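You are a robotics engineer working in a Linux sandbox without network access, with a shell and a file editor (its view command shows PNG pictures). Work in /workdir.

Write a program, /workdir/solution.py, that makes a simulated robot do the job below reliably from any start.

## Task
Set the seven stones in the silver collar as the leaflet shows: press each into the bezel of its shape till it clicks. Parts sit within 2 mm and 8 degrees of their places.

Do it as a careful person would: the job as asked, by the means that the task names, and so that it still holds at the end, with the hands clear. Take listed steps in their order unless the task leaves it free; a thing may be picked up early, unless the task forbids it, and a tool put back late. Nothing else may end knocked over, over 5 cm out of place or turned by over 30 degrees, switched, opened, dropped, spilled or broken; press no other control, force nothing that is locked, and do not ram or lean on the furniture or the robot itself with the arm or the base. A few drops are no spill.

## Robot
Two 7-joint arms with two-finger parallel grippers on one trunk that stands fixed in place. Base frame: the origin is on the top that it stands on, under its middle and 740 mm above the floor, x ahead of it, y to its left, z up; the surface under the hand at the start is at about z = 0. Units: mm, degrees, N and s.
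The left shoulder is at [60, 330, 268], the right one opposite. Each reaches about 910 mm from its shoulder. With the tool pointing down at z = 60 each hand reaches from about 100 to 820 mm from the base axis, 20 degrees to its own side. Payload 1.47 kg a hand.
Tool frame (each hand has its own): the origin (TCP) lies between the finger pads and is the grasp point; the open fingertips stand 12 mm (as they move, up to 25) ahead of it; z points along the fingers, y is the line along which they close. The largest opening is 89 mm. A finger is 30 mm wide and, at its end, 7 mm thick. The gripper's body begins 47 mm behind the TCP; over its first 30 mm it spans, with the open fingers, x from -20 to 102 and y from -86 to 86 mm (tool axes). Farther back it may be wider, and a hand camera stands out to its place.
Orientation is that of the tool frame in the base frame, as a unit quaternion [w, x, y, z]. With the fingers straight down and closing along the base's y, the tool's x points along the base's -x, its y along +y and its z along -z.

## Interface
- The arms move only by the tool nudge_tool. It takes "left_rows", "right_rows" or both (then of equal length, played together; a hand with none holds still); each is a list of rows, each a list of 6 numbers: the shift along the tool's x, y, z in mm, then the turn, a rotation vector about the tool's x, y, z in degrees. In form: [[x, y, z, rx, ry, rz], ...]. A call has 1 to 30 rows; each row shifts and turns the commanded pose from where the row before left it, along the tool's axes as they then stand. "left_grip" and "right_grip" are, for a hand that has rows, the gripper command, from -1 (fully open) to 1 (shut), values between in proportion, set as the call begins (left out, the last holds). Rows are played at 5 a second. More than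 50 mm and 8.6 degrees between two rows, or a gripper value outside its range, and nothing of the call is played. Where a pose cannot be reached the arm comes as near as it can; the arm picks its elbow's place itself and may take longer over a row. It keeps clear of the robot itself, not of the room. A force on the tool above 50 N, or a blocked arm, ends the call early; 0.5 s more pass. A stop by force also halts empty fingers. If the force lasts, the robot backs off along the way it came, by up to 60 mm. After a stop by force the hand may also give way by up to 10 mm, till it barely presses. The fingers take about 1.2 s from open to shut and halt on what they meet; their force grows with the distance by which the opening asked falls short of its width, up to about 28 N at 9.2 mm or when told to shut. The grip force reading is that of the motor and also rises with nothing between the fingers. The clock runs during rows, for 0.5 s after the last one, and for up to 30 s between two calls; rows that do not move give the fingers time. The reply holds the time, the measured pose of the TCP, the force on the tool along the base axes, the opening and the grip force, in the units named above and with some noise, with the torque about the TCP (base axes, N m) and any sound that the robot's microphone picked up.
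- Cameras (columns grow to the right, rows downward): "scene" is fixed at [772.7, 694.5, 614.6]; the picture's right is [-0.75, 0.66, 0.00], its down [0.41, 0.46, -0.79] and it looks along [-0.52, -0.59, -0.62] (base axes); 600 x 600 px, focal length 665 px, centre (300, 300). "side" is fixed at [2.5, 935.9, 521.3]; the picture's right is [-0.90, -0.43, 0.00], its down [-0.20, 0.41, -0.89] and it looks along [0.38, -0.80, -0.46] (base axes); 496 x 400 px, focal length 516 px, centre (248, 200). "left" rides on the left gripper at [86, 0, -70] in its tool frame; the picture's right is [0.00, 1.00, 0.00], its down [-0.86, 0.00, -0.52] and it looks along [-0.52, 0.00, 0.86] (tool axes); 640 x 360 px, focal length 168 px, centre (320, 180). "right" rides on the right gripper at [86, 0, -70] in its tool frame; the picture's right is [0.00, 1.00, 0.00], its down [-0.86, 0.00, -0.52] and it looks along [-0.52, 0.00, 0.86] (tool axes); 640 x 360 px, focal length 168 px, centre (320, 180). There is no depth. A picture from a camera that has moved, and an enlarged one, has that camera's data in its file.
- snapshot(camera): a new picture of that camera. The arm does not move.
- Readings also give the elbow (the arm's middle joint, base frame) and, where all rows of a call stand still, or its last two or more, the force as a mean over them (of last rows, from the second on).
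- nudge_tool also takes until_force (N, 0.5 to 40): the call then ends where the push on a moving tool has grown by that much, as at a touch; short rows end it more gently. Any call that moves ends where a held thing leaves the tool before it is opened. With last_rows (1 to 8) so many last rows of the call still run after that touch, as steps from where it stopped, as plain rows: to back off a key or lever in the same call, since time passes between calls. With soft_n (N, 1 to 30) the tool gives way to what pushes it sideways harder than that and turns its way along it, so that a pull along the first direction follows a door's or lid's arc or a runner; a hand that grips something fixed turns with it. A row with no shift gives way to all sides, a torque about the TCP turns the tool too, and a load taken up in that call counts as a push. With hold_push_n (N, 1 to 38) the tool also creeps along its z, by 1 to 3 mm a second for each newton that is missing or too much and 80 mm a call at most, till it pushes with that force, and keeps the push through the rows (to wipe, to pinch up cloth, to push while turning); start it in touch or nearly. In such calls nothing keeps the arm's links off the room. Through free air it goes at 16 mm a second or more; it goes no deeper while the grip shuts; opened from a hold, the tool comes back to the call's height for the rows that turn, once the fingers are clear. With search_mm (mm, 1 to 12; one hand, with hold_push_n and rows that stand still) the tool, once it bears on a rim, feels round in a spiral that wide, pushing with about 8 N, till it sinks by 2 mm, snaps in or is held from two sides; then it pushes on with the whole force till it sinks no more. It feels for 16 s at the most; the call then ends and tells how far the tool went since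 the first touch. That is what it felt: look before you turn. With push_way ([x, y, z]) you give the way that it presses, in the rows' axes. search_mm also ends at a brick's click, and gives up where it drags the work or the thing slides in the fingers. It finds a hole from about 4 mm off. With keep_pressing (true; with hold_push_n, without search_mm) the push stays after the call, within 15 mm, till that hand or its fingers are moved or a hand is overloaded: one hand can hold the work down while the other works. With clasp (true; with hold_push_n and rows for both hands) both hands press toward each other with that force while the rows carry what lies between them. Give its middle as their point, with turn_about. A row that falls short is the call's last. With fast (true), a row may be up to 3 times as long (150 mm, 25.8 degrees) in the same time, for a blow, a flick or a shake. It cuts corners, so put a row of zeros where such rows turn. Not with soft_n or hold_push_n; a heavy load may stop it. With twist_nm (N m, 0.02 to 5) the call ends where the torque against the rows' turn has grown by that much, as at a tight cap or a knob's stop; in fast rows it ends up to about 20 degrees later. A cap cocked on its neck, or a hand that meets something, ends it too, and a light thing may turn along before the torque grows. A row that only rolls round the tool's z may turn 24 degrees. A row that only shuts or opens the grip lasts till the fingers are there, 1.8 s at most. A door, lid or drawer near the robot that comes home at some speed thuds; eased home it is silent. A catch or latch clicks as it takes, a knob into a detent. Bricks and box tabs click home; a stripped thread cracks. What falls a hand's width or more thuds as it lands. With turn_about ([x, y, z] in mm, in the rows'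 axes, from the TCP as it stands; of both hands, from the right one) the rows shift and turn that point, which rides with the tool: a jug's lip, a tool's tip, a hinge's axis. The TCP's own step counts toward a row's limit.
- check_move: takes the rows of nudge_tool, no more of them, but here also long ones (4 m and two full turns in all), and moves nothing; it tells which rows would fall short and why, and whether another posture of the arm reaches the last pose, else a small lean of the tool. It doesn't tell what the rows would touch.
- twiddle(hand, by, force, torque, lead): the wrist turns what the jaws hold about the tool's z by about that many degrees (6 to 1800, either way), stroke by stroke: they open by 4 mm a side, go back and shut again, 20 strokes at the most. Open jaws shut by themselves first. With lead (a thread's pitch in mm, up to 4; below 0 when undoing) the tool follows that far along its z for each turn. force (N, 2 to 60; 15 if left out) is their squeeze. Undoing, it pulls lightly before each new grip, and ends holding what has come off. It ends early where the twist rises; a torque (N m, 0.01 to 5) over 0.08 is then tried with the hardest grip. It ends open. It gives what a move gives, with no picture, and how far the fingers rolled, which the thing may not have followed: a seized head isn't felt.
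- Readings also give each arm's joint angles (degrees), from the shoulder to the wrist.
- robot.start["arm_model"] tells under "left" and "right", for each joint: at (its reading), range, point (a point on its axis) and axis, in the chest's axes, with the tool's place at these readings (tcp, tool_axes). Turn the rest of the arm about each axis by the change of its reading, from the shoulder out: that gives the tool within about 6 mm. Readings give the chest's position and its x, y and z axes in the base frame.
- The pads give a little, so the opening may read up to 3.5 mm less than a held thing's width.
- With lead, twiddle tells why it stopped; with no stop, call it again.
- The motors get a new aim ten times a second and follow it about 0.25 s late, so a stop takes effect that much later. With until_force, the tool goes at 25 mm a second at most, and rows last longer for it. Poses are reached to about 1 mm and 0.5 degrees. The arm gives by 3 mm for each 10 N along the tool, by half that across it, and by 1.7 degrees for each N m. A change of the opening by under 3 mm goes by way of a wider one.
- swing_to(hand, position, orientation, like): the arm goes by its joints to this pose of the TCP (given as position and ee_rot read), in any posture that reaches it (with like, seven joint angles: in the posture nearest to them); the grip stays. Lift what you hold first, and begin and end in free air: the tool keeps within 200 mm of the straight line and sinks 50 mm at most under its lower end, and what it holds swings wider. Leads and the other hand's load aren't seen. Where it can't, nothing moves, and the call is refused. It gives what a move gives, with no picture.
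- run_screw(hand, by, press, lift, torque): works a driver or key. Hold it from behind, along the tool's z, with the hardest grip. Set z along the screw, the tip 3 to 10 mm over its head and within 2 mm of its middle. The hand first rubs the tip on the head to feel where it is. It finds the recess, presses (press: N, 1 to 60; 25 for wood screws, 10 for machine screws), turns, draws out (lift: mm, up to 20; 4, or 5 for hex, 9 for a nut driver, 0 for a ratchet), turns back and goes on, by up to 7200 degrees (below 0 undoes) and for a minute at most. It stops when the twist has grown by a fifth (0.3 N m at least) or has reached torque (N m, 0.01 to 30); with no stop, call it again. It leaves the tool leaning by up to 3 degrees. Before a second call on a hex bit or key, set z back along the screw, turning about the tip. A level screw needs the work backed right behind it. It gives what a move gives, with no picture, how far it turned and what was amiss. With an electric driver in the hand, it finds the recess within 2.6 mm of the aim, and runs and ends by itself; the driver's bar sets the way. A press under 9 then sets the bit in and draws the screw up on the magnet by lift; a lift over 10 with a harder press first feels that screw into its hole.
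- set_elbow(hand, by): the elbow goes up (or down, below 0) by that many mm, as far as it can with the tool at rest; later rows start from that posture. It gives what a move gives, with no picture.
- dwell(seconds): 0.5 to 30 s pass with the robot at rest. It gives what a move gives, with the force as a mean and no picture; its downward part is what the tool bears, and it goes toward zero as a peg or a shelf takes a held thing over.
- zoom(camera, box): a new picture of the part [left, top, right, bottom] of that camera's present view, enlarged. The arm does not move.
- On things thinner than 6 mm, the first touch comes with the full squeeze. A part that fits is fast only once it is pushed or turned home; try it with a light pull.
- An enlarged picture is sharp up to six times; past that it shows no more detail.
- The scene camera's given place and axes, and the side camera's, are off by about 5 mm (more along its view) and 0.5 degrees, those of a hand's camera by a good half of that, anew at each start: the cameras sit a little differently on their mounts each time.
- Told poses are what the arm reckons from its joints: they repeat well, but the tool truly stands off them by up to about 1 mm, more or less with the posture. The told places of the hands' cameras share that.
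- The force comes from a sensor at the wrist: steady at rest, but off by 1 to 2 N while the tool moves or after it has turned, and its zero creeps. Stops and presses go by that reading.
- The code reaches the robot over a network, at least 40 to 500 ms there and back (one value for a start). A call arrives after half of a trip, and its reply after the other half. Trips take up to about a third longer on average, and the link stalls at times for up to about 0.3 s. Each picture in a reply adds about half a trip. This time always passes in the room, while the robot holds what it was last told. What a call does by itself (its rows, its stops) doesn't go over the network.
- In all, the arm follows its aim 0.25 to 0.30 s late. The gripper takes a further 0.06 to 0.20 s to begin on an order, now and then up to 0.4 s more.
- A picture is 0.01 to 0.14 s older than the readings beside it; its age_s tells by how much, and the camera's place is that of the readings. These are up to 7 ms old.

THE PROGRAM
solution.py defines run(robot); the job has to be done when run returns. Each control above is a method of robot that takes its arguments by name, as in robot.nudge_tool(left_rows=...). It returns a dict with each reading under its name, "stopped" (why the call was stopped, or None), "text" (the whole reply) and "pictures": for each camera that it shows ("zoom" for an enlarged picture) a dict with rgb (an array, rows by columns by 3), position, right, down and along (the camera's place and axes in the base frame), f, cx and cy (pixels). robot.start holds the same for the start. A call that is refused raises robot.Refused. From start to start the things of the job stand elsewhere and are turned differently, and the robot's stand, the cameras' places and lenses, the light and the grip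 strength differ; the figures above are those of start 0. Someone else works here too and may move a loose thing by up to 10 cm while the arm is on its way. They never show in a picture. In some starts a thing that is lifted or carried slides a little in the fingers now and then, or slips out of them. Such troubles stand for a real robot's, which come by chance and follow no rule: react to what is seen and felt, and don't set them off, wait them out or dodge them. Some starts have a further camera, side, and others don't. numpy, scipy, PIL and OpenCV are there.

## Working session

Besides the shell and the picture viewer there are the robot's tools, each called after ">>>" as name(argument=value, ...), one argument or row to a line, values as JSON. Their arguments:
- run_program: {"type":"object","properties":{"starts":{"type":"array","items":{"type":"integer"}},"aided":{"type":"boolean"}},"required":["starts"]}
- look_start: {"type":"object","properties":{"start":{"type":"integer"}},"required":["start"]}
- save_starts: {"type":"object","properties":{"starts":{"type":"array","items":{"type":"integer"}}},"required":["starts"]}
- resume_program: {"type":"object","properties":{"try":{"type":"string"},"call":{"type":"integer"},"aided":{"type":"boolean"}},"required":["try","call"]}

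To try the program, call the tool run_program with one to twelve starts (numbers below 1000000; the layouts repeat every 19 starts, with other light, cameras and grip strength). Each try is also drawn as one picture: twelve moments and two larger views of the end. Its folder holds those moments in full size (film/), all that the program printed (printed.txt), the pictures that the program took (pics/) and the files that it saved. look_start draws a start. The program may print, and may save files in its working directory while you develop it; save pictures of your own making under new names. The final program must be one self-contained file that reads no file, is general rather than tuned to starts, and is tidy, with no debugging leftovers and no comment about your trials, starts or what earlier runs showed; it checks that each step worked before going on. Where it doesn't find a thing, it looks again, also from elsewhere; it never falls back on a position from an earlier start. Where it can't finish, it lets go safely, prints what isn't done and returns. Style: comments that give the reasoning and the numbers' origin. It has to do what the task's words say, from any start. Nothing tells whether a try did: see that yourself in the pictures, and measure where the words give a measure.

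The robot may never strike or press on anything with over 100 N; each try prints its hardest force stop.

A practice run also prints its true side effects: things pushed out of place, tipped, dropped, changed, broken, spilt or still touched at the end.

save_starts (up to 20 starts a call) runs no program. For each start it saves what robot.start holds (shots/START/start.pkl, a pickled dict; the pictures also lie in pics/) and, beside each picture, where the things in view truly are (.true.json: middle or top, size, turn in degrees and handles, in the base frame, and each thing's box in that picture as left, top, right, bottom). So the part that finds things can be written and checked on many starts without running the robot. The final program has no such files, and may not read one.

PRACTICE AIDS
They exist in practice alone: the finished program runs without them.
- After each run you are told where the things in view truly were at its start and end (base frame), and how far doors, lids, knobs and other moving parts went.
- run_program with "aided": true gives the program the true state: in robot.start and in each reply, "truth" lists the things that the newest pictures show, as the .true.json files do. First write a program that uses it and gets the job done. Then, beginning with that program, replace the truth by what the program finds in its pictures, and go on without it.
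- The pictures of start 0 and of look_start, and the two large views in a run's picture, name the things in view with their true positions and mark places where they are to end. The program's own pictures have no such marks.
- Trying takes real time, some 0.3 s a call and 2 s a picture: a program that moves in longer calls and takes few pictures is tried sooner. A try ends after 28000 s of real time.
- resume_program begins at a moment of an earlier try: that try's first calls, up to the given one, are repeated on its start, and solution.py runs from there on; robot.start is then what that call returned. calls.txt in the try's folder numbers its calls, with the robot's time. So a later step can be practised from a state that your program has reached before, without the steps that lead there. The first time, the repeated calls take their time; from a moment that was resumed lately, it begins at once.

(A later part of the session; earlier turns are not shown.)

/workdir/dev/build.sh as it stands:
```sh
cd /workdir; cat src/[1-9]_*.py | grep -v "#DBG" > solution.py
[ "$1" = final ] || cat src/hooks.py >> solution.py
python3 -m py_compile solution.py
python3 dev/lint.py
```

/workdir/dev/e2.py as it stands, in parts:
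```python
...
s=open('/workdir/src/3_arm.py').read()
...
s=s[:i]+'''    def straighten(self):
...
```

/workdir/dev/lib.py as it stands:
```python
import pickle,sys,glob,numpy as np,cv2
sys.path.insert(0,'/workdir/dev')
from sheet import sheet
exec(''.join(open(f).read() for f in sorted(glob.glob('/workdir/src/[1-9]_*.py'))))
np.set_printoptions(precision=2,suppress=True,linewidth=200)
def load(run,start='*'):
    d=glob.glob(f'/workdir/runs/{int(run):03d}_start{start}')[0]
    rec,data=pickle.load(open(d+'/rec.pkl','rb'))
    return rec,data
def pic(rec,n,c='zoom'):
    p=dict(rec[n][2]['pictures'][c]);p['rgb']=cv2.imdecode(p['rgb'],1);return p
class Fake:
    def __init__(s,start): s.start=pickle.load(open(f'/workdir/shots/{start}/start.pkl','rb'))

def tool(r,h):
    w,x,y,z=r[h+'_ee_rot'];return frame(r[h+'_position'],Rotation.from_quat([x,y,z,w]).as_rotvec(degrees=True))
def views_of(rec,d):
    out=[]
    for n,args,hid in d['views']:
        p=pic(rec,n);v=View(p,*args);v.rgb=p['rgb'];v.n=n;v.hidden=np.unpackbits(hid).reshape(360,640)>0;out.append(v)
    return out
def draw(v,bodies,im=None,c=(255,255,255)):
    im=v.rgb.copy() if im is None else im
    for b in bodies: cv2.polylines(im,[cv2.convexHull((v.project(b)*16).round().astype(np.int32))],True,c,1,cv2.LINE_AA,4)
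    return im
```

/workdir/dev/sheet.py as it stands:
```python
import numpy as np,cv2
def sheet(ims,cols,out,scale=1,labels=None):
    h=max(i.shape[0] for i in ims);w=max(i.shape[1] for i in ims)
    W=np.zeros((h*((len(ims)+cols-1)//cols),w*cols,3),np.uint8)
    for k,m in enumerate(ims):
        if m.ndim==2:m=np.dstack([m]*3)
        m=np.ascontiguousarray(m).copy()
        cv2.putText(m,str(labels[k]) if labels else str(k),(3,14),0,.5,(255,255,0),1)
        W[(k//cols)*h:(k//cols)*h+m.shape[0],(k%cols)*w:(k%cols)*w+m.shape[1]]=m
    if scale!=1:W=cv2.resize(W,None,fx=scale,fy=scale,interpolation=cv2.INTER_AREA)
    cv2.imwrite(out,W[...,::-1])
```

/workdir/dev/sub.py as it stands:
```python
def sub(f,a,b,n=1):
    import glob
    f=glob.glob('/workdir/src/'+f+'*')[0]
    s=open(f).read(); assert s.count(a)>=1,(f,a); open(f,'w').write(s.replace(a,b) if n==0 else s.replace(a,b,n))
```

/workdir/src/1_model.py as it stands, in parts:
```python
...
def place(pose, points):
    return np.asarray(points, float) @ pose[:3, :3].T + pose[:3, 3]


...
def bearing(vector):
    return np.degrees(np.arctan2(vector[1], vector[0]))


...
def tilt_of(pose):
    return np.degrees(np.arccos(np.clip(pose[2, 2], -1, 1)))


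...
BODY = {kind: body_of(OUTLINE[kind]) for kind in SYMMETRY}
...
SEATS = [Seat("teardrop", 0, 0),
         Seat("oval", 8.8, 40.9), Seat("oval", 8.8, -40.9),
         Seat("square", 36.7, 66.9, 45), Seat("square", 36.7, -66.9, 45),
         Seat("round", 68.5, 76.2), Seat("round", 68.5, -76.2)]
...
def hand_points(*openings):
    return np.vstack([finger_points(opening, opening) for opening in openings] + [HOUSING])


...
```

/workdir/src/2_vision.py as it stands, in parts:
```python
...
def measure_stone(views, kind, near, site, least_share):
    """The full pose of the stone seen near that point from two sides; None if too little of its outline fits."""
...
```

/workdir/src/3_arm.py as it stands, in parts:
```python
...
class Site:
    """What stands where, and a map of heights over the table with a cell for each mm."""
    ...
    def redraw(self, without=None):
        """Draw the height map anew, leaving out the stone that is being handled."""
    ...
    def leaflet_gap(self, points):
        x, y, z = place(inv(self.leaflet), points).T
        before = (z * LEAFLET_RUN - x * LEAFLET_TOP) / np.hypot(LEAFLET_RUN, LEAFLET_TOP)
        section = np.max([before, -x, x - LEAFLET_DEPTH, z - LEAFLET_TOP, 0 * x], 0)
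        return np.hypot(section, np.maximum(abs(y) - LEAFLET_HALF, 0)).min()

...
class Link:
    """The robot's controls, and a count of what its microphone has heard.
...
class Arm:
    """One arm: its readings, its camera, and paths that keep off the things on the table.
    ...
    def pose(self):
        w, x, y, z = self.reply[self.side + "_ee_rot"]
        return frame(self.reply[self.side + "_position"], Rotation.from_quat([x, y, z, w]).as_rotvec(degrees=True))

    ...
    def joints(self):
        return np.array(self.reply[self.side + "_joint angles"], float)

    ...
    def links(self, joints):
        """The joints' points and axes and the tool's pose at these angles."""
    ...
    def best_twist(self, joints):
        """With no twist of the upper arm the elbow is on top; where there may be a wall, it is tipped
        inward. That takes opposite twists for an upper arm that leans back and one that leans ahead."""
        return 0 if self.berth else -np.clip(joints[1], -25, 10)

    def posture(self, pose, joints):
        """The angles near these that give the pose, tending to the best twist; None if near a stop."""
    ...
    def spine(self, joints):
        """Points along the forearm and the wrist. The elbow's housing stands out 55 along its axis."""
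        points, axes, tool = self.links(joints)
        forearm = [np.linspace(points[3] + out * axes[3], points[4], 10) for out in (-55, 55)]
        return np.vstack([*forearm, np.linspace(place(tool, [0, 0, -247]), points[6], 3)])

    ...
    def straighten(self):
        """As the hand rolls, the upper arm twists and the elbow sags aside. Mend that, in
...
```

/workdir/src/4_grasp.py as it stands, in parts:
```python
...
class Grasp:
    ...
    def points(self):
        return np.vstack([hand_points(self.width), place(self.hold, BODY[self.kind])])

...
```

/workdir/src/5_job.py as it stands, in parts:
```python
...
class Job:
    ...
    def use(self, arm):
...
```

```bash
cd /workdir/dev; cat > t23.py <<'E'
from lib import *
import re
class Rb: pass
rows=[]
for d in sorted(glob.glob('/workdir/runs/0[12]*_start*')):
    run,st=map(int,re.findall(r'\d+',d.split('/')[-1]))
    if st%19!=17 or run<20 or run==27: continue
    rec,data=load(run,st)
    R=Rb();R.start=dict(rec[0][2]);R.start['pictures']={c:pic(rec,0,c) for c in ('left','right')}
    a=Arm(Link(R),'right');d=[d for d in data if 'leaflet' in d][0];site=Site(d['collar'],d['leaflet'],[a.shoulder])
    prev=None
    for n,(name,k,r) in enumerate(rec):
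        if not isinstance(r,dict) or name not in('nudge_tool','set_elbow','swing_to') or not('right_rows' in k or k.get('hand')=='right'): continue
        a.reply=r;points,axes,_=a.links(a.joints)
        e=points[3]-55*axes[3];t='leant' in r['text']
        rows.append((*e,t))
        if t: print(run,st,n,name[:5],prev,a.joints.round(),round(site.leaflet_gap(a.spine(a.joints))),e.round(),a.pose[:3,3].round(),re.findall(r'the right (.*) leant.*up to (.*)',r['text']))
        prev=a.joints.round()[:3]
rows=np.array(rows)
import matplotlib;matplotlib.use('Agg');import matplotlib.pyplot as P
P.figure(figsize=(9,5));P.scatter(rows[:,0],rows[:,1],c=np.where(rows[:,3]>0,'r','b'),s=np.where(rows[:,3]>0,30,6));P.axis('equal');P.grid();P.savefig('o.png')
E
python3 t23.py
```

```text
22 1005 165 nudge [10. 68. 28.] [ 10.  70.  28.  43. -28.  71. -58.] 105 [ 360. -305.  303.] [732. -84.  39.] [('forearm', '18 N')]
22 1005 166 nudge [10. 70. 28.] [ 10.  70.  27.  42. -28.  71. -58.] 102 [ 360. -304.  299.] [732. -86.  33.] [('forearm', '34 N')]
22 1005 167 nudge [10. 70. 27.] [ 10.  70.  27.  42. -27.  72. -58.] 104 [ 360. -304.  302.] [735. -86.  40.] [('forearm', '34 N')]
22 1005 168 nudge [10. 70. 27.] [ 10.  67.  28.  40. -26.  76. -58.] 117 [ 358. -301.  315.] [733. -86.  82.] [('forearm', '18 N')]
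22 1005 182 nudge [10. 58. 18.] [ 13.  70.  24.  35. -23.  78. -61.] 116 [ 359. -293.  302.] [734. -84.  71.] [('forearm', '7 N')]
22 1005 184 nudge [13. 70. 24.] [ 12.  71.  24.  39. -24.  72. -60.] 106 [ 360. -298.  298.] [735. -83.  40.] [('forearm', '44 N')]
22 1005 185 nudge [12. 71. 24.] [ 10.  67.  24.  45. -24.  70. -60.] 107 [ 358. -307.  316.] [735. -92.  50.] [('forearm', '53 N')]
23 1005 161 nudge [10. 68. 27.] [ 10.  69.  26.  43. -26.  71. -58.] 49 [ 360. -304.  305.] [731. -83.  38.] [('forearm', '14 N')]
23 1005 162 nudge [10. 69. 26.] [ 10.  67.  27.  41. -25.  76. -59.] 59 [ 358. -301.  316.] [731. -83.  78.] [('forearm', '11 N')]
23 1024 166 nudge [10. 67. 28.] [  9.  69.  28.  44. -27.  71. -58.] 42 [ 360. -306.  305.] [729. -84.  36.] [('forearm', '10 N')]
23 1024 167 nudge [ 9. 69. 28.] [ 10.  66.  28.  42. -26.  76. -59.] 56 [ 357. -304.  319.] [728. -83.  78.] [('forearm', '9 N')]
23 1043 8 nudge [ 72. -18. -43.] [ 41. -27. -20. 114.  -9.  92. -17.] 276 [  26. -451.  543.] [ 395. -257.  390.] [('forearm', '43 N')]
23 1043 10 set_e [ 41. -27. -20.] [ 41. -27. -20. 114.  -9.  92. -17.] 275 [  26. -451.  543.] [ 395. -257.  390.] [('forearm', '7 N')]
23 1043 11 nudge [ 41. -27. -20.] [ 54. -16.   5. 102.   1.  94.  -1.] 431 [  85. -382.  565.] [250.  -0. 421.] [('forearm', '5 N')]
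26 1005 166 nudge [11. 67. 26.] [ 10.  69.  25.  43. -25.  71. -59.] 52 [ 359. -303.  305.] [731. -84.  36.] [('forearm', '9 N')]
26 1005 167 nudge [10. 69. 25.] [ 11.  67.  25.  41. -24.  76. -60.] 62 [ 357. -300.  318.] [730. -83.  78.] [('forearm', '8 N')]
26 1024 367 nudge [ 38. -18. -17.] [ 27. -26. -11. 128.  -5.  77.  63.] 193 [   7. -428.  549.] [ 402. -251.  308.] [('forearm', '38 N')]
28 1024 382 nudge [ 42.  -8. -26.] [ 37. -25. -23. 121. -10.  82.  78.] 220 [  24. -446.  545.] [ 419. -281.  335.] [('forearm', '55 N')]
28 1024 384 nudge [ 37. -25. -23.] [ 30. -24. -16. 121.  -8.  83.  78.] 225 [  15. -433.  549.] [ 412. -279.  340.] [('forearm', '54 N')]
28 1024 386 nudge [ 30. -24. -16.] [ 28. -27. -15. 121.  -8.  86.  82.] 238 [   4. -436.  546.] [ 401. -288.  354.] [('forearm', '31 N')]
28 1024 388 nudge [ 28. -27. -15.] [ 22. -27. -10. 120.  -6.  87.  82.] 242 [  -4. -423.  549.] [ 395. -289.  357.] [('forearm', '43 N')]
28 1043 242 nudge [ 42.  -4. -24.] [ 37. -25. -22. 121. -10.  82.  88.] 223 [  24. -447.  545.] [ 417. -273.  338.] [('forearm', '30 N')]
28 1043 244 nudge [ 37. -25. -22.] [ 37. -26. -21. 121. -10.  84.  90.] 225 [  23. -446.  545.] [ 411. -273.  341.] [('forearm', '46 N')]
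28 1043 246 nudge [ 37. -26. -21.] [ 37. -26. -21. 122. -10.  83.  88.] 220 [  23. -447.  545.] [ 410. -269.  335.] [('forearm', '34 N')]
28 1043 248 nudge [ 37. -26. -21.] [ 38. -26. -21. 123. -10.  82.  88.] 217 [  23. -447.  545.] [ 409. -266.  333.] [('forearm', '31 N')]
28 1043 250 nudge [ 38. -26. -21.] [ 48.   9. -18. 112.   3.  60.  35.] 237 [ 162. -319.  553.] [492. -73. 197.] [('forearm', '5 N')]Traceback (most recent call last):
  File "/workdir/dev/t23.py", line 20, in <module>
    import matplotlib;matplotlib.use('Agg');import matplotlib.pyplot as P
    ^^^^^^^^^^^^^^^^^
ModuleNotFoundError: No module named 'matplotlib'
```

```bash
cd /workdir/dev; cat > e3.py <<'E'
from sub import sub
sub('3','-np.clip(joints[1], -25, 10)','np.interp(joints[1], [-10, 60], [25, -10])')
sub('3','axis=1).max() < 20:','axis=1).max() < (20 if self.berth else 8):')
sub('3','''        for part in np.array_split(poses, len(poses) // 10 + 1):
''','''        """Travel in stages, shorter ones where there may be a wall, and straighten the elbow after each."""
        for part in np.array_split(poses, len(poses) // (10 if self.berth else 5) + 1):
''')
sub('3','''        hand = self.grasp.points() if self.grasp else hand_points(opening)
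''','''        self.straighten()
        hand = self.grasp.points() if self.grasp else hand_points(opening)
''')
E
python3 e3.py; cat > t23.py <<'E'
# elbow's outermost places and least leaflet gaps in a run
from lib import *
import re
class Rb: pass
for d in sorted(glob.glob(f'/workdir/runs/{int(sys.argv[1]):03d}_start*')):
    run,st=map(int,re.findall(r'\d+',d.split('/')[-1]))
    rec,data=load(run,st)
    R=Rb();R.start=dict(rec[0][2]);R.start['pictures']={c:pic(rec,0,c) for c in ('left','right')}
    for side in ('left','right'):
      a=Arm(Link(R),side);d=[d for d in data if 'leaflet' in d][0];site=Site(d['collar'],d['leaflet'],[a.shoulder]);rows=[]
      for n,(name,k,r) in enumerate(rec):
        if not isinstance(r,dict) or name not in('nudge_tool','set_elbow','swing_to') or not(side+'_rows' in k or k.get('hand')==side): continue
        a.reply=r;s=a.spine(a.joints);e=max(s[[0,10]],key=lambda p:abs(p[1]))
        rows.append((n,e[0],abs(e[1]),site.leaflet_gap(s),'leant' in r['text'],name=='swing_to',*a.joints[:3]))
      rows=np.array(rows).round().astype(int)
      print(st,side[0],'touch',rows[:,4].sum(),'swings',rows[:,5].sum(),'gap',rows[:,3].min(),'twist',abs(rows[:,8]).max(),'out',rows[np.argsort(-rows[:,2])[:4],:3].tolist())
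E
python3 t23.py 28; cd ..; bash dev/build.sh; dev/sp 28 1030 | tail -32
```

```text
1005 l touch 0 swings 39 gap 202 twist 65 out [[1, 74, 450], [167, 9, 436], [72, 39, 426], [84, 25, 420]]
1005 r touch 0 swings 28 gap 78 twist 63 out [[43, 6, 431], [212, 43, 426], [377, 48, 413], [42, 79, 401]]
1024 l touch 0 swings 48 gap 193 twist 66 out [[169, 9, 441], [1, 25, 438], [76, 48, 432], [446, -49, 431]]
1024 r touch 4 swings 42 gap 76 twist 73 out [[382, 24, 446], [213, 48, 439], [386, 4, 436], [47, 9, 433]]
1030 l touch 0 swings 11 gap 175 twist 34 out [[413, -8, 436], [350, -5, 426], [353, -5, 426], [349, -12, 411]]
1030 r touch 0 swings 21 gap 174 twist 55 out [[11, 14, 483], [88, 83, 446], [83, 86, 441], [81, 101, 439]]
1031 l touch 0 swings 18 gap 183 twist 36 out [[1, 20, 445], [228, 65, 444], [231, 65, 444], [227, 52, 435]]
1031 r touch 0 swings 12 gap 160 twist 60 out [[18, 91, 419], [75, -27, 415], [108, -27, 408], [20, 48, 406]]
1032 l touch 0 swings 16 gap 129 twist 33 out [[316, 79, 447], [315, 61, 435], [327, 33, 435], [317, 58, 432]]
1032 r touch 0 swings 18 gap 195 twist 56 out [[13, 14, 485], [163, 12, 459], [124, 72, 452], [119, 76, 446]]
1043 l touch 0 swings 41 gap 166 twist 64 out [[169, 10, 440], [332, -48, 436], [1, 1, 434], [76, 51, 432]]
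1043 r touch 5 swings 33 gap 46 twist 73 out [[246, 23, 447], [248, 23, 447], [242, 24, 447], [244, 23, 446]]
1044 l touch 0 swings 16 gap 152 twist 35 out [[373, 84, 437], [238, 0, 436], [376, 85, 436], [372, 70, 434]]
1044 r touch 0 swings 16 gap 133 twist 53 out [[12, -7, 517], [13, -47, 452], [14, -61, 408], [177, -41, 395]]
1062 l touch 0 swings 38 gap 215 twist 68 out [[1, 9, 458], [170, 13, 446], [76, 39, 426], [88, 25, 417]]
1062 r touch 0 swings 27 gap 80 twist 70 out [[214, 38, 422], [47, 5, 421], [380, 46, 413], [46, 78, 394]]
[266] square [371 130 6 ] yaw 78 tilt 0 | dyaw 0 T 0 
[267] PLAN set left w 20 open 30 tt 0, 3, roll, -69 
[279] !! square stone is no longer in the fingers
[289] square [339 46 33 ] yaw 26 tilt 0 | dyaw 0 T 0 
[290] PLAN set left w 20 open 30 tt 0, 3, roll, -18 
[312] SET square 3
[320] round [426 175 6 ] yaw 2 tilt 0 | dyaw 0 T 0 
[321] PLAN set left w 18 open 28 tt 0, 5, roll, -7 
[343] SET round 5
[351] round [218 290 11 ] yaw 10 tilt 0 | dyaw 0 T 0 
[352] PLAN lay left w 18 open 28 tt 20, [161, -13, 35, -1, 0, 19], [485, -47, 57, 2, 0, 19] 
[375] round [389 -29 33 ] yaw 3 tilt 0 | dyaw 0 T 0 
[376] PLAN set left w 18 open 28 tt 0, 6, roll, 2 
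[386] !! round stone is no longer in the fingers
[396] round, [361, -88, 31 ], None 
[396] !! round stones outline is unclear
[404] round [359 -87 33] yaw -14 tilt 90 | err [0 1 0] dyaw 0 T 92 
[409] !! round stone does not tip over
[426] round, [361, -87, 31 ], None 
[426] !! round stones outline is unclear
[433] round [357 -90 33 ] yaw 3 tilt 0 | err [0 -2 0 ] dyaw 0 T 90 
[434] PLAN set right w 18 open 28 tt 0, 6, roll, -24 
[445] !! round stone sits badly in the fingers
[458] round [391 -26 36] yaw 44 tilt 89 | dyaw 0 T 90 
[518] !! round stone is not where it was expected
[533] !! round stone is not where it was expected
[541] round [385 -22 33 ] yaw -1 tilt 177 | err [1 1 0 ] dyaw 0 T 180 
[542] PLAN lay right w 18 open 28 tt 64, [437, 45, 54, -61, -55, -32], [460, 44, 56, 45, -17, 17 ] 
[567] round [390 -26 36 ] yaw 4 tilt 87 | err [1 0 0 ] dyaw 0 T 90 
[581] round [388 -6 33 ] yaw -3 tilt 0 | dyaw 0 T 0 
[582] PLAN set right w 18 open 28 tt 0, 6, roll, 0 
[604] SET round 6
```

>>> run_program(
  starts=[1024,1043,1081,1100],
  aided=true,
)

```text
start 1024: the program ran to its end; ended at 1141 s after 1002 calls; force stops 0; side effects: none; picture: runs/029_start1024/film.png
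truly, at the start (base frame, mm): teardrop stone middle [190.0, 146.0, 6.0], turned -20.0 degrees; oval stone middle [729.0, -83.0, 6.0], turned 177.0 degrees; oval stone middle [346.0, 204.0, 6.0], turned -16.0 degrees; square stone middle [467.0, 131.0, 6.0], turned -64.0 degrees; square stone middle [227.0, -122.0, 9.0], turned 57.0 degrees; round stone middle [727.0, 168.0, 6.0], turned 173.0 degrees; round stone middle [800.0, -13.0, 11.0], turned -88.0 degrees; beige stone mat middle [291.0, -44.0, 3.0], turned -170.0 degrees; silver collar middle [520.0, -13.0, 25.0], turned 180.0 degrees; leaflet middle [614.0, -243.0, 133.0], turned -175.0 degrees
truly, at the end (base frame, mm): teardrop stone middle [522.0, 54.0, 31.0], turned 178.0 degrees; oval stone middle [563.0, 39.0, 31.0], turned 179.0 degrees; oval stone middle [481.0, 40.0, 31.0], turned 179.0 degrees; square stone middle [455.0, 13.0, 31.0], turned -1.0 degrees; square stone middle [589.0, 11.0, 31.0], turned 89.0 degrees; round stone middle [598.0, -21.0, 31.0], turned 141.0 degrees; round stone middle [445.0, -19.0, 31.0], turned -93.0 degrees; leaflet middle [614.0, -243.0, 133.0], turned -175.0 degrees
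Trying again: the oval stone is no longer in the fingers.
Trying again: the oval stone is not where it was expected.
Trying again: the round stone is no longer in the fingers.
Trying again: the round stone is not where it was expected.
Trying again: the round stone is no longer in the fingers.
Trying again: the round stone is not where it was expected.
Trying again: the right hand finds no grip on the round stone.
Trying again: the round stone's outline is unclear.
Trying again: the round stone sits badly in the fingers.
Trying again: the round stone is no longer in the fingers.
Trying again: the round stone is not where it was expected.
Trying again: the round stone's outline is unclear.
Trying again: the round stone is not where it was expected.
All seven stones are set.

start 1043: the program ran to its end; ended at 686 s after 609 calls; force stops 0; side effects: none; picture: runs/029_start1043/film.png
truly, at the start (base frame, mm): teardrop stone middle [190.0, 146.0, 6.0], turned -20.0 degrees; oval stone middle [729.0, -83.0, 6.0], turned 177.0 degrees; oval stone middle [346.0, 204.0, 6.0], turned -16.0 degrees; square stone middle [467.0, 131.0, 6.0], turned -64.0 degrees; square stone middle [227.0, -122.0, 9.0], turned 57.0 degrees; round stone middle [727.0, 168.0, 6.0], turned 173.0 degrees; round stone middle [800.0, -13.0, 11.0], turned -88.0 degrees; leaflet middle [614.0, -243.0, 133.0], turned -175.0 degrees; silver collar middle [520.0, -13.0, 25.0], turned 180.0 degrees; beige stone mat middle [291.0, -44.0, 3.0], turned -170.0 degrees
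truly, at the end (base frame, mm): teardrop stone middle [522.0, 54.0, 31.0], turned 179.0 degrees; oval stone middle [563.0, 40.0, 31.0], turned -180.0 degrees; oval stone middle [481.0, 41.0, 31.0], turned 0.0 degrees; square stone middle [455.0, 13.0, 31.0], turned -1.0 degrees; square stone middle [589.0, 12.0, 31.0], turned 89.0 degrees; round stone middle [598.0, -20.0, 31.0], turned 141.0 degrees; round stone middle [445.0, -19.0, 31.0], turned -76.0 degrees; leaflet middle [614.0, -243.0, 133.0], turned -175.0 degrees
All seven stones are set.

start 1081: the program ran to its end; ended at 694 s after 609 calls; force stops 0; side effects: none; picture: runs/029_start1081/film.png
truly, at the start (base frame, mm): teardrop stone middle [190.0, 146.0, 6.0], turned -20.0 degrees; oval stone middle [729.0, -83.0, 6.0], turned 177.0 degrees; oval stone middle [346.0, 204.0, 6.0], turned -16.0 degrees; square stone middle [467.0, 131.0, 6.0], turned -64.0 degrees; square stone middle [227.0, -122.0, 9.0], turned 57.0 degrees; round stone middle [727.0, 168.0, 6.0], turned 173.0 degrees; round stone middle [800.0, -13.0, 11.0], turned -88.0 degrees; silver collar middle [520.0, -13.0, 25.0], turned 180.0 degrees; beige stone mat middle [291.0, -44.0, 3.0], turned -170.0 degrees; leaflet middle [614.0, -243.0, 133.0], turned -175.0 degrees; beige stone mat middle [733.0, 44.0, 3.0], turned -174.0 degrees
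truly, at the end (base frame, mm): teardrop stone middle [523.0, 54.0, 31.0], turned 178.0 degrees; oval stone middle [563.0, 40.0, 31.0], turned 180.0 degrees; oval stone middle [482.0, 41.0, 31.0], turned -1.0 degrees; square stone middle [455.0, 14.0, 31.0], turned -2.0 degrees; square stone middle [589.0, 11.0, 31.0], turned 89.0 degrees; round stone middle [598.0, -21.0, 31.0], turned 141.0 degrees; round stone middle [445.0, -18.0, 31.0], turned -76.0 degrees; leaflet middle [614.0, -243.0, 133.0], turned -175.0 degrees
Trying again: the teardrop stone no longer lies as it was measured.
Trying again: the teardrop stone is not where it was expected.
All seven stones are set.

start 1100: the program ran to its end; ended at 841 s after 726 calls; force stops 0; side effects: none; picture: runs/029_start1100/film.png
truly, at the start (base frame, mm): teardrop stone middle [190.0, 146.0, 6.0], turned -20.0 degrees; oval stone middle [729.0, -83.0, 6.0], turned 177.0 degrees; oval stone middle [346.0, 204.0, 6.0], turned -16.0 degrees; square stone middle [467.0, 131.0, 6.0], turned -64.0 degrees; square stone middle [227.0, -122.0, 9.0], turned 57.0 degrees; round stone middle [727.0, 168.0, 6.0], turned 173.0 degrees; round stone middle [800.0, -13.0, 11.0], turned -88.0 degrees; leaflet middle [614.0, -243.0, 133.0], turned -175.0 degrees; silver collar middle [520.0, -13.0, 25.0], turned 180.0 degrees; beige stone mat middle [291.0, -44.0, 3.0], turned -170.0 degrees; beige stone mat middle [733.0, 44.0, 3.0], turned -174.0 degrees
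truly, at the end (base frame, mm): teardrop stone middle [523.0, 54.0, 31.0], turned 177.0 degrees; oval stone middle [564.0, 39.0, 31.0], turned 179.0 degrees; oval stone middle [482.0, 41.0, 31.0], turned -2.0 degrees; square stone middle [455.0, 14.0, 31.0], turned -2.0 degrees; square stone middle [589.0, 10.0, 31.0], turned 90.0 degrees; round stone middle [598.0, -22.0, 31.0], turned 144.0 degrees; round stone middle [445.0, -18.0, 31.0], turned -74.0 degrees; leaflet middle [614.0, -243.0, 133.0], turned -175.0 degrees
Trying again: the oval stone no longer lies as it was measured.
Trying again: the oval stone is not where it was expected.
Trying again: the oval stone is no longer in the fingers.
Trying again: the square stone is no longer in the fingers.
Trying again: the square stone is not where it was expected.
Trying again: the round stone is no longer in the fingers.
Trying again: the round stone is not where it was expected.
All seven stones are set.
```

```bash
cd /workdir/dev; python3 t23.py 29; cd ..; dev/lg 29 1043 1 95 | grep " r " | sed -E 's/F \[[^]]*\]//; s/\{[^}]*\}//; s/w [0-9.]+//' | cut -c1-100; dev/sp 29 1024 | tail -40
```

```text
1024 l touch 0 swings 151 gap 193 twist 48 out [[1, 25, 438], [133, 19, 414], [139, 4, 413], [131, 15, 409]]
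1024 r touch 0 swings 132 gap 83 twist 43 out [[415, 6, 397], [324, 46, 391], [410, 16, 389], [397, 44, 389]]
1043 l touch 0 swings 87 gap 199 twist 49 out [[1, 1, 434], [2, -4, 426], [146, 18, 414], [152, 1, 413]]
1043 r touch 0 swings 93 gap 85 twist 43 out [[26, 89, 416], [27, 76, 395], [538, 39, 395], [410, 7, 395]]
1081 l touch 0 swings 82 gap 209 twist 48 out [[140, 19, 421], [138, -3, 416], [135, 18, 413], [142, 23, 412]]
1081 r touch 0 swings 87 gap 87 twist 42 out [[22, 39, 428], [23, 18, 400], [530, 39, 394], [307, 44, 393]]
1100 l touch 0 swings 102 gap 197 twist 50 out [[1, 53, 422], [137, 17, 414], [143, 3, 411], [135, 14, 408]]
1100 r touch 0 swings 96 gap 93 twist 42 out [[25, 93, 407], [619, 38, 395], [26, 83, 392], [353, 46, 390]]
[26 31s] . swing r 0 [434.4, -161.5, 268.5]   q [55, -14, -28, 124, -7, 69, -150] 
[27 32s] . swing r 0 [434.3, -161.8, 268.4]   q [34, -13, -9, 124, -2, 69, -154] 
[28 34s] . swing r 0 [434.5, -161.9, 268.5]   q [19, -13, 4, 124, 1, 69, -157] 
[29 35s] . swing r 0 [434.4, -161.9, 268.7]   q [5, -13, 18, 124, 4, 69, -160] 
[30 36s] . swing r 0 [434.5, -161.9, 268.7]   q [1, -14, 21, 124, 5, 69, -160] 
[31 38s] . r 6  [431.5, -173.5, 362.9]   q [-4, -16, 22, 110, 6, 85, -147] 
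[32 39s] . r 6  [422.5, -204.5, 372.9]   q [-9, -20, 23, 111, 8, 87, -113] 
[33 41s] . r 6  [410.5, -231.7, 380.6]   q [-18, -24, 25, 113, 10, 89, -79] 
[34 43s] . r 6  [397.4, -258.5, 390.8]   q [-27, -28, 27, 113, 13, 92, -46] 
[35 45s] . r 6  [382.9, -281.2, 398.8]   q [-36, -34, 30, 114, 16, 96, -15] 
[36 46s] . swing r 0 [383.1, -281.1, 398.6]   q [-32, -32, 27, 114, 14, 95, -13] 
[37 48s] . r 5  [368.4, -299.2, 406.2]   q [-39, -36, 28, 115, 16, 98, 13] 
[38 48s] . swing r 0 [368.5, -299.0, 406.2]   q [-38, -36, 27, 115, 16, 98, 14] 
[39 50s] . r 5  [354.7, -315.9, 412.8]   q [-46, -40, 28, 115, 18, 101, 39] 
[40 51s] . swing r 0 [354.9, -315.8, 412.9]   q [-44, -39, 27, 115, 17, 100, 40] 
[41 52s] . swing r 0 [354.7, -315.8, 412.8]   q [-42, -39, 27, 115, 17, 100, 40] 
[42 53s] . r 5  [340.4, -330.3, 420.0]   q [-51, -43, 28, 115, 19, 104, 65] 
[43 54s] . swing r 0 [340.3, -330.4, 420.0]   q [-48, -42, 27, 115, 18, 103, 66] 
[46 58s] . r 5  [416.3, -260.8, 338.6]   q [-48, -34, 43, 120, 23, 87, 74] 
[47 59s] . swing r 0 [416.5, -260.5, 338.3]   q [-28, -27, 30, 120, 13, 83, 84] 
[48 60s] . swing r 0 [416.4, -260.4, 338.4]   q [-21, -26, 26, 121, 11, 82, 86] 
[49 62s] . r 5  [472.5, -163.7, 257.0]   q [-19, -7, 39, 118, 5, 68, 98] 
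[50 63s] . swing r 0 [472.6, -164.0, 257.1]   q [-3, -6, 24, 118, 3, 67, 100] 
[51 65s] . r 5  [502.9, -42.3, 175.6]   q [7, 16, 29, 108, -9, 58, 115] 
[52 66s] . swing r 0 [502.8, -42.5, 175.9]   q [19, 14, 15, 109, -4, 58, 112] 
[53 67s] . r 4  [504.4, 58.2, 114.6]   q [28, 30, 16, 96, -10, 55, 120] 
[54 68s] . swing r 0 [504.4, 57.9, 114.5]   q [37, 30, 5, 96, -3, 54, 116] 
[57 70s] . r 5  [493.5, 42.0, 115.2]   q [32, 26, 10, 101, -6, 53, 87] 
[58 72s] . r 4  [484.8, 29.7, 114.6]   q [28, 24, 13, 105, -7, 51, 65] 
[59 73s] . swing r 0 [484.9, 29.8, 114.4]   q [32, 24, 9, 105, -5, 51, 64] 
[60 74s] . r 4  [476.8, 18.0, 115.3]   q [28, 22, 13, 108, -6, 51, 42] 
[63 76s] . r 6  [492.3, -2.6, 115.4]   q [21, 22, 18, 109, -8, 51, 2] 
[64 77s] . swing r 0 [492.2, -2.3, 115.5]   q [29, 21, 9, 109, -4, 50, -1] 
[65 79s] . r 5  [505.0, -19.2, 115.0]   q [23, 22, 13, 109, -6, 50, -33] 
[68 80s] . r 5  [522.6, -12.5, 115.2]   q [19, 25, 18, 104, -10, 52, -62] 
[69 82s] . swing r 0 [522.6, -12.5, 115.0]   q [28, 24, 8, 104, -4, 52, -65] 
[70 83s] . r 4  [536.2, -7.6, 114.6]   q [24, 28, 12, 100, -7, 54, -87] 
[71 84s] . swing r 0 [536.1, -7.8, 114.3]   q [27, 27, 8, 100, -4, 53, -88] 
[72 85s] . r 4  [550.5, -1.7, 115.5]   q [24, 30, 12, 96, -7, 55, -109] 
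[73 86s] . swing r 0 [550.4, -1.9, 115.5]   q [26, 30, 9, 96, -5, 55, -110] 
[76 89s] . r 6  [534.6, -76.0, 166.5]   q [26, 16, 2, 106, -1, 57, -79] 
[77 90s] . swing r 0 [534.0, -75.9, 166.2]   q [20, 16, 9, 107, -3, 57, -78] 
[78 92s] . r 6  [510.0, -143.4, 217.7]   q [18, 4, 4, 114, 0, 62, -45] 
[79 93s] . r 5  [483.1, -193.1, 257.5]   q [16, -6, 2, 119, 0, 67, -18] 
[80 94s] . swing r 0 [483.0, -192.3, 257.3]   q [6, -6, 12, 118, 1, 67, -20] 
[81 96s] . r 5  [452.6, -236.5, 298.5]   q [-3, -15, 14, 121, 4, 74, 5] 
[82 97s] . swing r 0 [452.7, -236.0, 298.4]   q [-11, -16, 21, 121, 6, 74, 3] 
[83 99s] . r 5  [417.8, -273.8, 338.7]   q [-18, -25, 22, 121, 9, 82, 27] 
[84 100s] . swing r 0 [418.0, -273.5, 338.6]   q [-21, -25, 23, 121, 10, 83, 26] 
[85 101s] . r 5  [379.7, -304.9, 379.7]   q [-27, -33, 22, 119, 12, 91, 50] 
[86 102s] . swing r 0 [379.9, -304.8, 379.7]   q [-29, -33, 23, 119, 12, 91, 49] 
[87 103s] . swing r 0 [379.9, -304.8, 379.6]   q [-29, -33, 23, 119, 12, 91, 49] 
[88 104s] . swing r 0 [379.9, -304.8, 379.6]   q [-29, -33, 23, 119, 12, 91, 49] 
[89 105s] . swing r 0 [379.9, -304.8, 379.6]   q [-29, -33, 23, 119, 12, 91, 49] 
[90 105s] . swing r 0 [379.9, -304.8, 379.6]   q [-29, -33, 23, 119, 12, 91, 49] 
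[91 107s] . r 5  [339.7, -329.5, 420.1]   q [-38, -39, 22, 116, 14, 101, 72] 
[92 108s] . swing r 0 [339.9, -329.3, 420.0]   q [-40, -40, 23, 116, 15, 101, 71] 
[93 109s] . swing r 0 [339.9, -329.4, 420.0]   q [-40, -40, 23, 116, 15, 101, 71] 
[94 110s] . swing r 0 [339.9, -329.4, 420.0]   q [-40, -40, 23, 116, 15, 101, 71] 
[95 110s] . swing r 0 [339.9, -329.4, 420.0]   q [-40, -40, 23, 116, 15, 101, 71] 
[347] PLAN set left w 20 open 30 tt 0, 4, roll, -83 
[372] SET square 4
[401] square [ 226 -123 9] yaw 100 tilt 22 | err [0 -1 0] dyaw -1 T 21 
[402] PLAN lay right w 20 open 30 tt 2, [264, 51, 31, -41, -1, -1], [550, 32, 55, -2, 0, 14] 
[438] square [520 -39 33 ] yaw 30 tilt 0 | err [-1 0 0 ] dyaw 0 T 0 
[439] PLAN set right w 20 open 30 tt 0, 3, roll, -1 
[464] SET square 3
[479] round [798 -13 11 ] yaw -7 tilt 0 | err [-1 0 0 ] dyaw 0 T 0 
[480] PLAN lay right w 18 open 28 tt 30, [800, 23, 36, 6, 3, -29], [540, 32, 58, -2, -1, -29] 
[491] !! round stone is no longer in the fingers
[497] !! round stone is not where it was expected
[510] round [800 -11 11 ] yaw 4 tilt 0 | err [-1 0 0 ] dyaw 0 T 0 
[511] PLAN lay right w 18 open 28 tt 30, [803, 23, 36, -23, -11, -27], [540, 32, 58, -2, -1, -29] 
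[529] !! round stone is no longer in the fingers
[538] !! round stone is not where it was expected
[547] round [510 26 33] yaw 42 tilt 88 | err [-3 0 0] dyaw 0 T 90 
[547] PLAN lay right None 
[547] !! right hand finds no grip on the round stone
[559] round, [509, 25, 31 ], None 
[559] !! round stones outline is unclear
[593] round [726 167 6 ] yaw 0 tilt 0 | dyaw 0 T 0 
[594] PLAN set left w 18 open 28 tt 0, 5, roll, -1 
[620] SET round 5
[650] round [512 25 33 ] yaw -18 tilt 0 | err [-1 0 0 ] dyaw 0 T 90 
[651] PLAN set right w 18 open 28 tt 0, 6, roll, 22 
[666] !! round stone sits badly in the fingers
[684] round [520 -35 36] yaw 29 tilt 91 | err [-2 1 0] dyaw 0 T 90 
[707] round [527 -48 33] yaw 0 tilt 177 | err [-1 0 0] dyaw 0 T 180 
[708] PLAN lay right w 18 open 28 tt 57, [530, 32, 54, -31, -30, -47], [560, 30, 56, -45, 24, 24] 
[725] !! round stone is no longer in the fingers
[734] !! round stone is not where it was expected
[744] round, [499, -27, 31 ], None 
[744] !! round stones outline is unclear
[749] !! round stone is not where it was expected
[792] round [503 -28 33] yaw 3 tilt 178 | err [ 0 -1 0] dyaw 0 T 180 
[793] PLAN lay left w 18 open 28 tt 64, [562, -37, 54, -68, -58, -25], [603, -36, 56, 52, -19, 15] 
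[940] round [523 -39 36] yaw -57 tilt 87 | dyaw 0 T 90 
[963] round [538 -34 33 ] yaw -3 tilt 0 | dyaw 0 T 0 
[964] PLAN set left w 18 open 28 tt 0, 6, roll, 6 
[989] SET round 6
```

```bash
cd /workdir/dev; cat > e4.py <<'E'
from sub import sub
sub('3','''            twist = joints[2] + np.clip(self.best_twist(joints) - joints[2], -15, 15)
            for _ in range(6):
                joints = self.posture(self.pose, np.r_[joints[:2], twist, joints[3:]])
                if joints is None:
                    return
            if norm(self.spine(joints) - self.spine(self.joints), axis=1).max() < (20 if self.berth else 8):
                return
''','''            change = np.clip(self.best_twist(joints) - joints[2], -15, 15)
            for _ in range(6):
                joints = self.posture(self.pose, np.r_[joints[:2], self.joints[2] + change, joints[3:]])
                if joints is None:
                    return
            gain = norm(self.spine(joints) - self.spine(self.joints), axis=1).max()
            if abs(change) < 6 or gain < (20 if self.berth else 8):     # a posture is met to about 3 degrees
                return
''')
E
python3 e4.py; cat > t25.py <<'E'
from lib import *
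ims=[]
for run,st,ns in ((28,1030,(458,433)),(29,1024,(684,650))):
    rec,data=load(run,st)
    for d in data:
        if 'near' in d and d['views'][-1][0] in ns:
            vs=views_of(rec,d);site=Site(d['collar'],d['leaflet'],[np.array([60,330]),np.array([60,-330])]);site.filled=[SEATS[i] for i in d['filled']];site.redraw()
            r=measure_stone(vs,d['kind'],d['near'],site,.35)
            print(d['truth']['tilt'],d['truth']['yaw'],[(round(a,2),round(b,2),round(tilt_of(p)),round(bearing(p[:,2]))) for a,b,p in FITS])
            for v in vs: ims+= [v.rgb[:,120:520],draw(v,[place(d['result'],BODY['round'])])[:,120:520]]
im=np.vstack([np.hstack(ims[i:i+4]) for i in range(0,len(ims),4)]);cv2.imwrite('o.png',cv2.resize(im,None,fx=.8,fy=.8)[...,::-1])
E
python3 t25.py
```

```text
Traceback (most recent call last):
  File "/workdir/dev/t25.py", line 9, in <module>
    print(d['truth']['tilt'],d['truth']['yaw'],[(round(a,2),round(b,2),round(tilt_of(p)),round(bearing(p[:,2]))) for a,b,p in FITS])
                                                                                                                              ^^^^
NameError: name 'FITS' is not defined
```

View /workdir/dev/o.png

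```text
The path /workdir/dev/o.png does not exist. Please provide a valid path.
```

```bash
cd /workdir/dev; sed -i 's/in FITS/in lib.FITS/; 1a import lib' t25.py; python3 t25.py
```

```text
90 -15.0 [(np.float64(0.3), np.float64(0.49), 32, 169), (np.float64(0.27), np.float64(0.39), 0, -34), (np.float64(0.48), np.float64(0.4), 0, 35), (np.float64(0.53), np.float64(0.45), 0, 54), (np.float64(-0.71), np.float64(0.33), 87, 52), (np.float64(-0.26), np.float64(0.45), 166, 81), (np.float64(0.43), np.float64(0.55), 157, 85), (np.float64(0.43), np.float64(0.55), 157, 85), (np.float64(0.44), np.float64(0.56), 157, 86), (np.float64(0.25), np.float64(0.45), 158, -13), (np.float64(0.0), np.float64(0.42), 113, -153), (np.float64(0.29), np.float64(0.53), 24, -83)]
90 46.0 [(np.float64(0.41), np.float64(0.56), 32, 94), (np.float64(0.32), np.float64(0.24), 0, 68), (np.float64(0.86), np.float64(0.98), 89, 135), (np.float64(0.38), np.float64(0.5), 157, 61), (np.float64(0.42), np.float64(0.54), 146, 169), (np.float64(0.45), np.float64(0.57), 148, -91), (np.float64(0.73), np.float64(0.85), 92, -46), (np.float64(0.37), np.float64(0.52), 23, -129)]
90 -112.0 [(np.float64(0.03), np.float64(0.54), 43, -170), (np.float64(0.24), np.float64(0.33), 0, -19), (np.float64(0.46), np.float64(0.38), 0, -34), (np.float64(0.48), np.float64(0.4), 0, -70), (np.float64(0.14), np.float64(0.54), 114, 29), (np.float64(0.03), np.float64(0.51), 156, 68), (np.float64(0.09), np.float64(0.45), 152, 142), (np.float64(0.08), np.float64(0.44), 153, 142), (np.float64(0.1), np.float64(0.45), 153, 142), (np.float64(0.2), np.float64(0.51), 142, 7), (np.float64(0.07), np.float64(0.47), 65, -155), (np.float64(0.45), np.float64(0.49), 18, -79)]
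90 -150.0 [(np.float64(-0.23), np.float64(0.55), 46, 89), (np.float64(0.4), np.float64(0.32), 0, -112), (np.float64(0.07), np.float64(0.53), 86, -60), (np.float64(-0.12), np.float64(0.38), 146, 79), (np.float64(0.35), np.float64(0.47), 161, 20), (np.float64(0.08), np.float64(0.55), 132, -91), (np.float64(0.69), np.float64(0.81), 91, 121), (np.float64(0.25), np.float64(0.52), 33, -98)]
```

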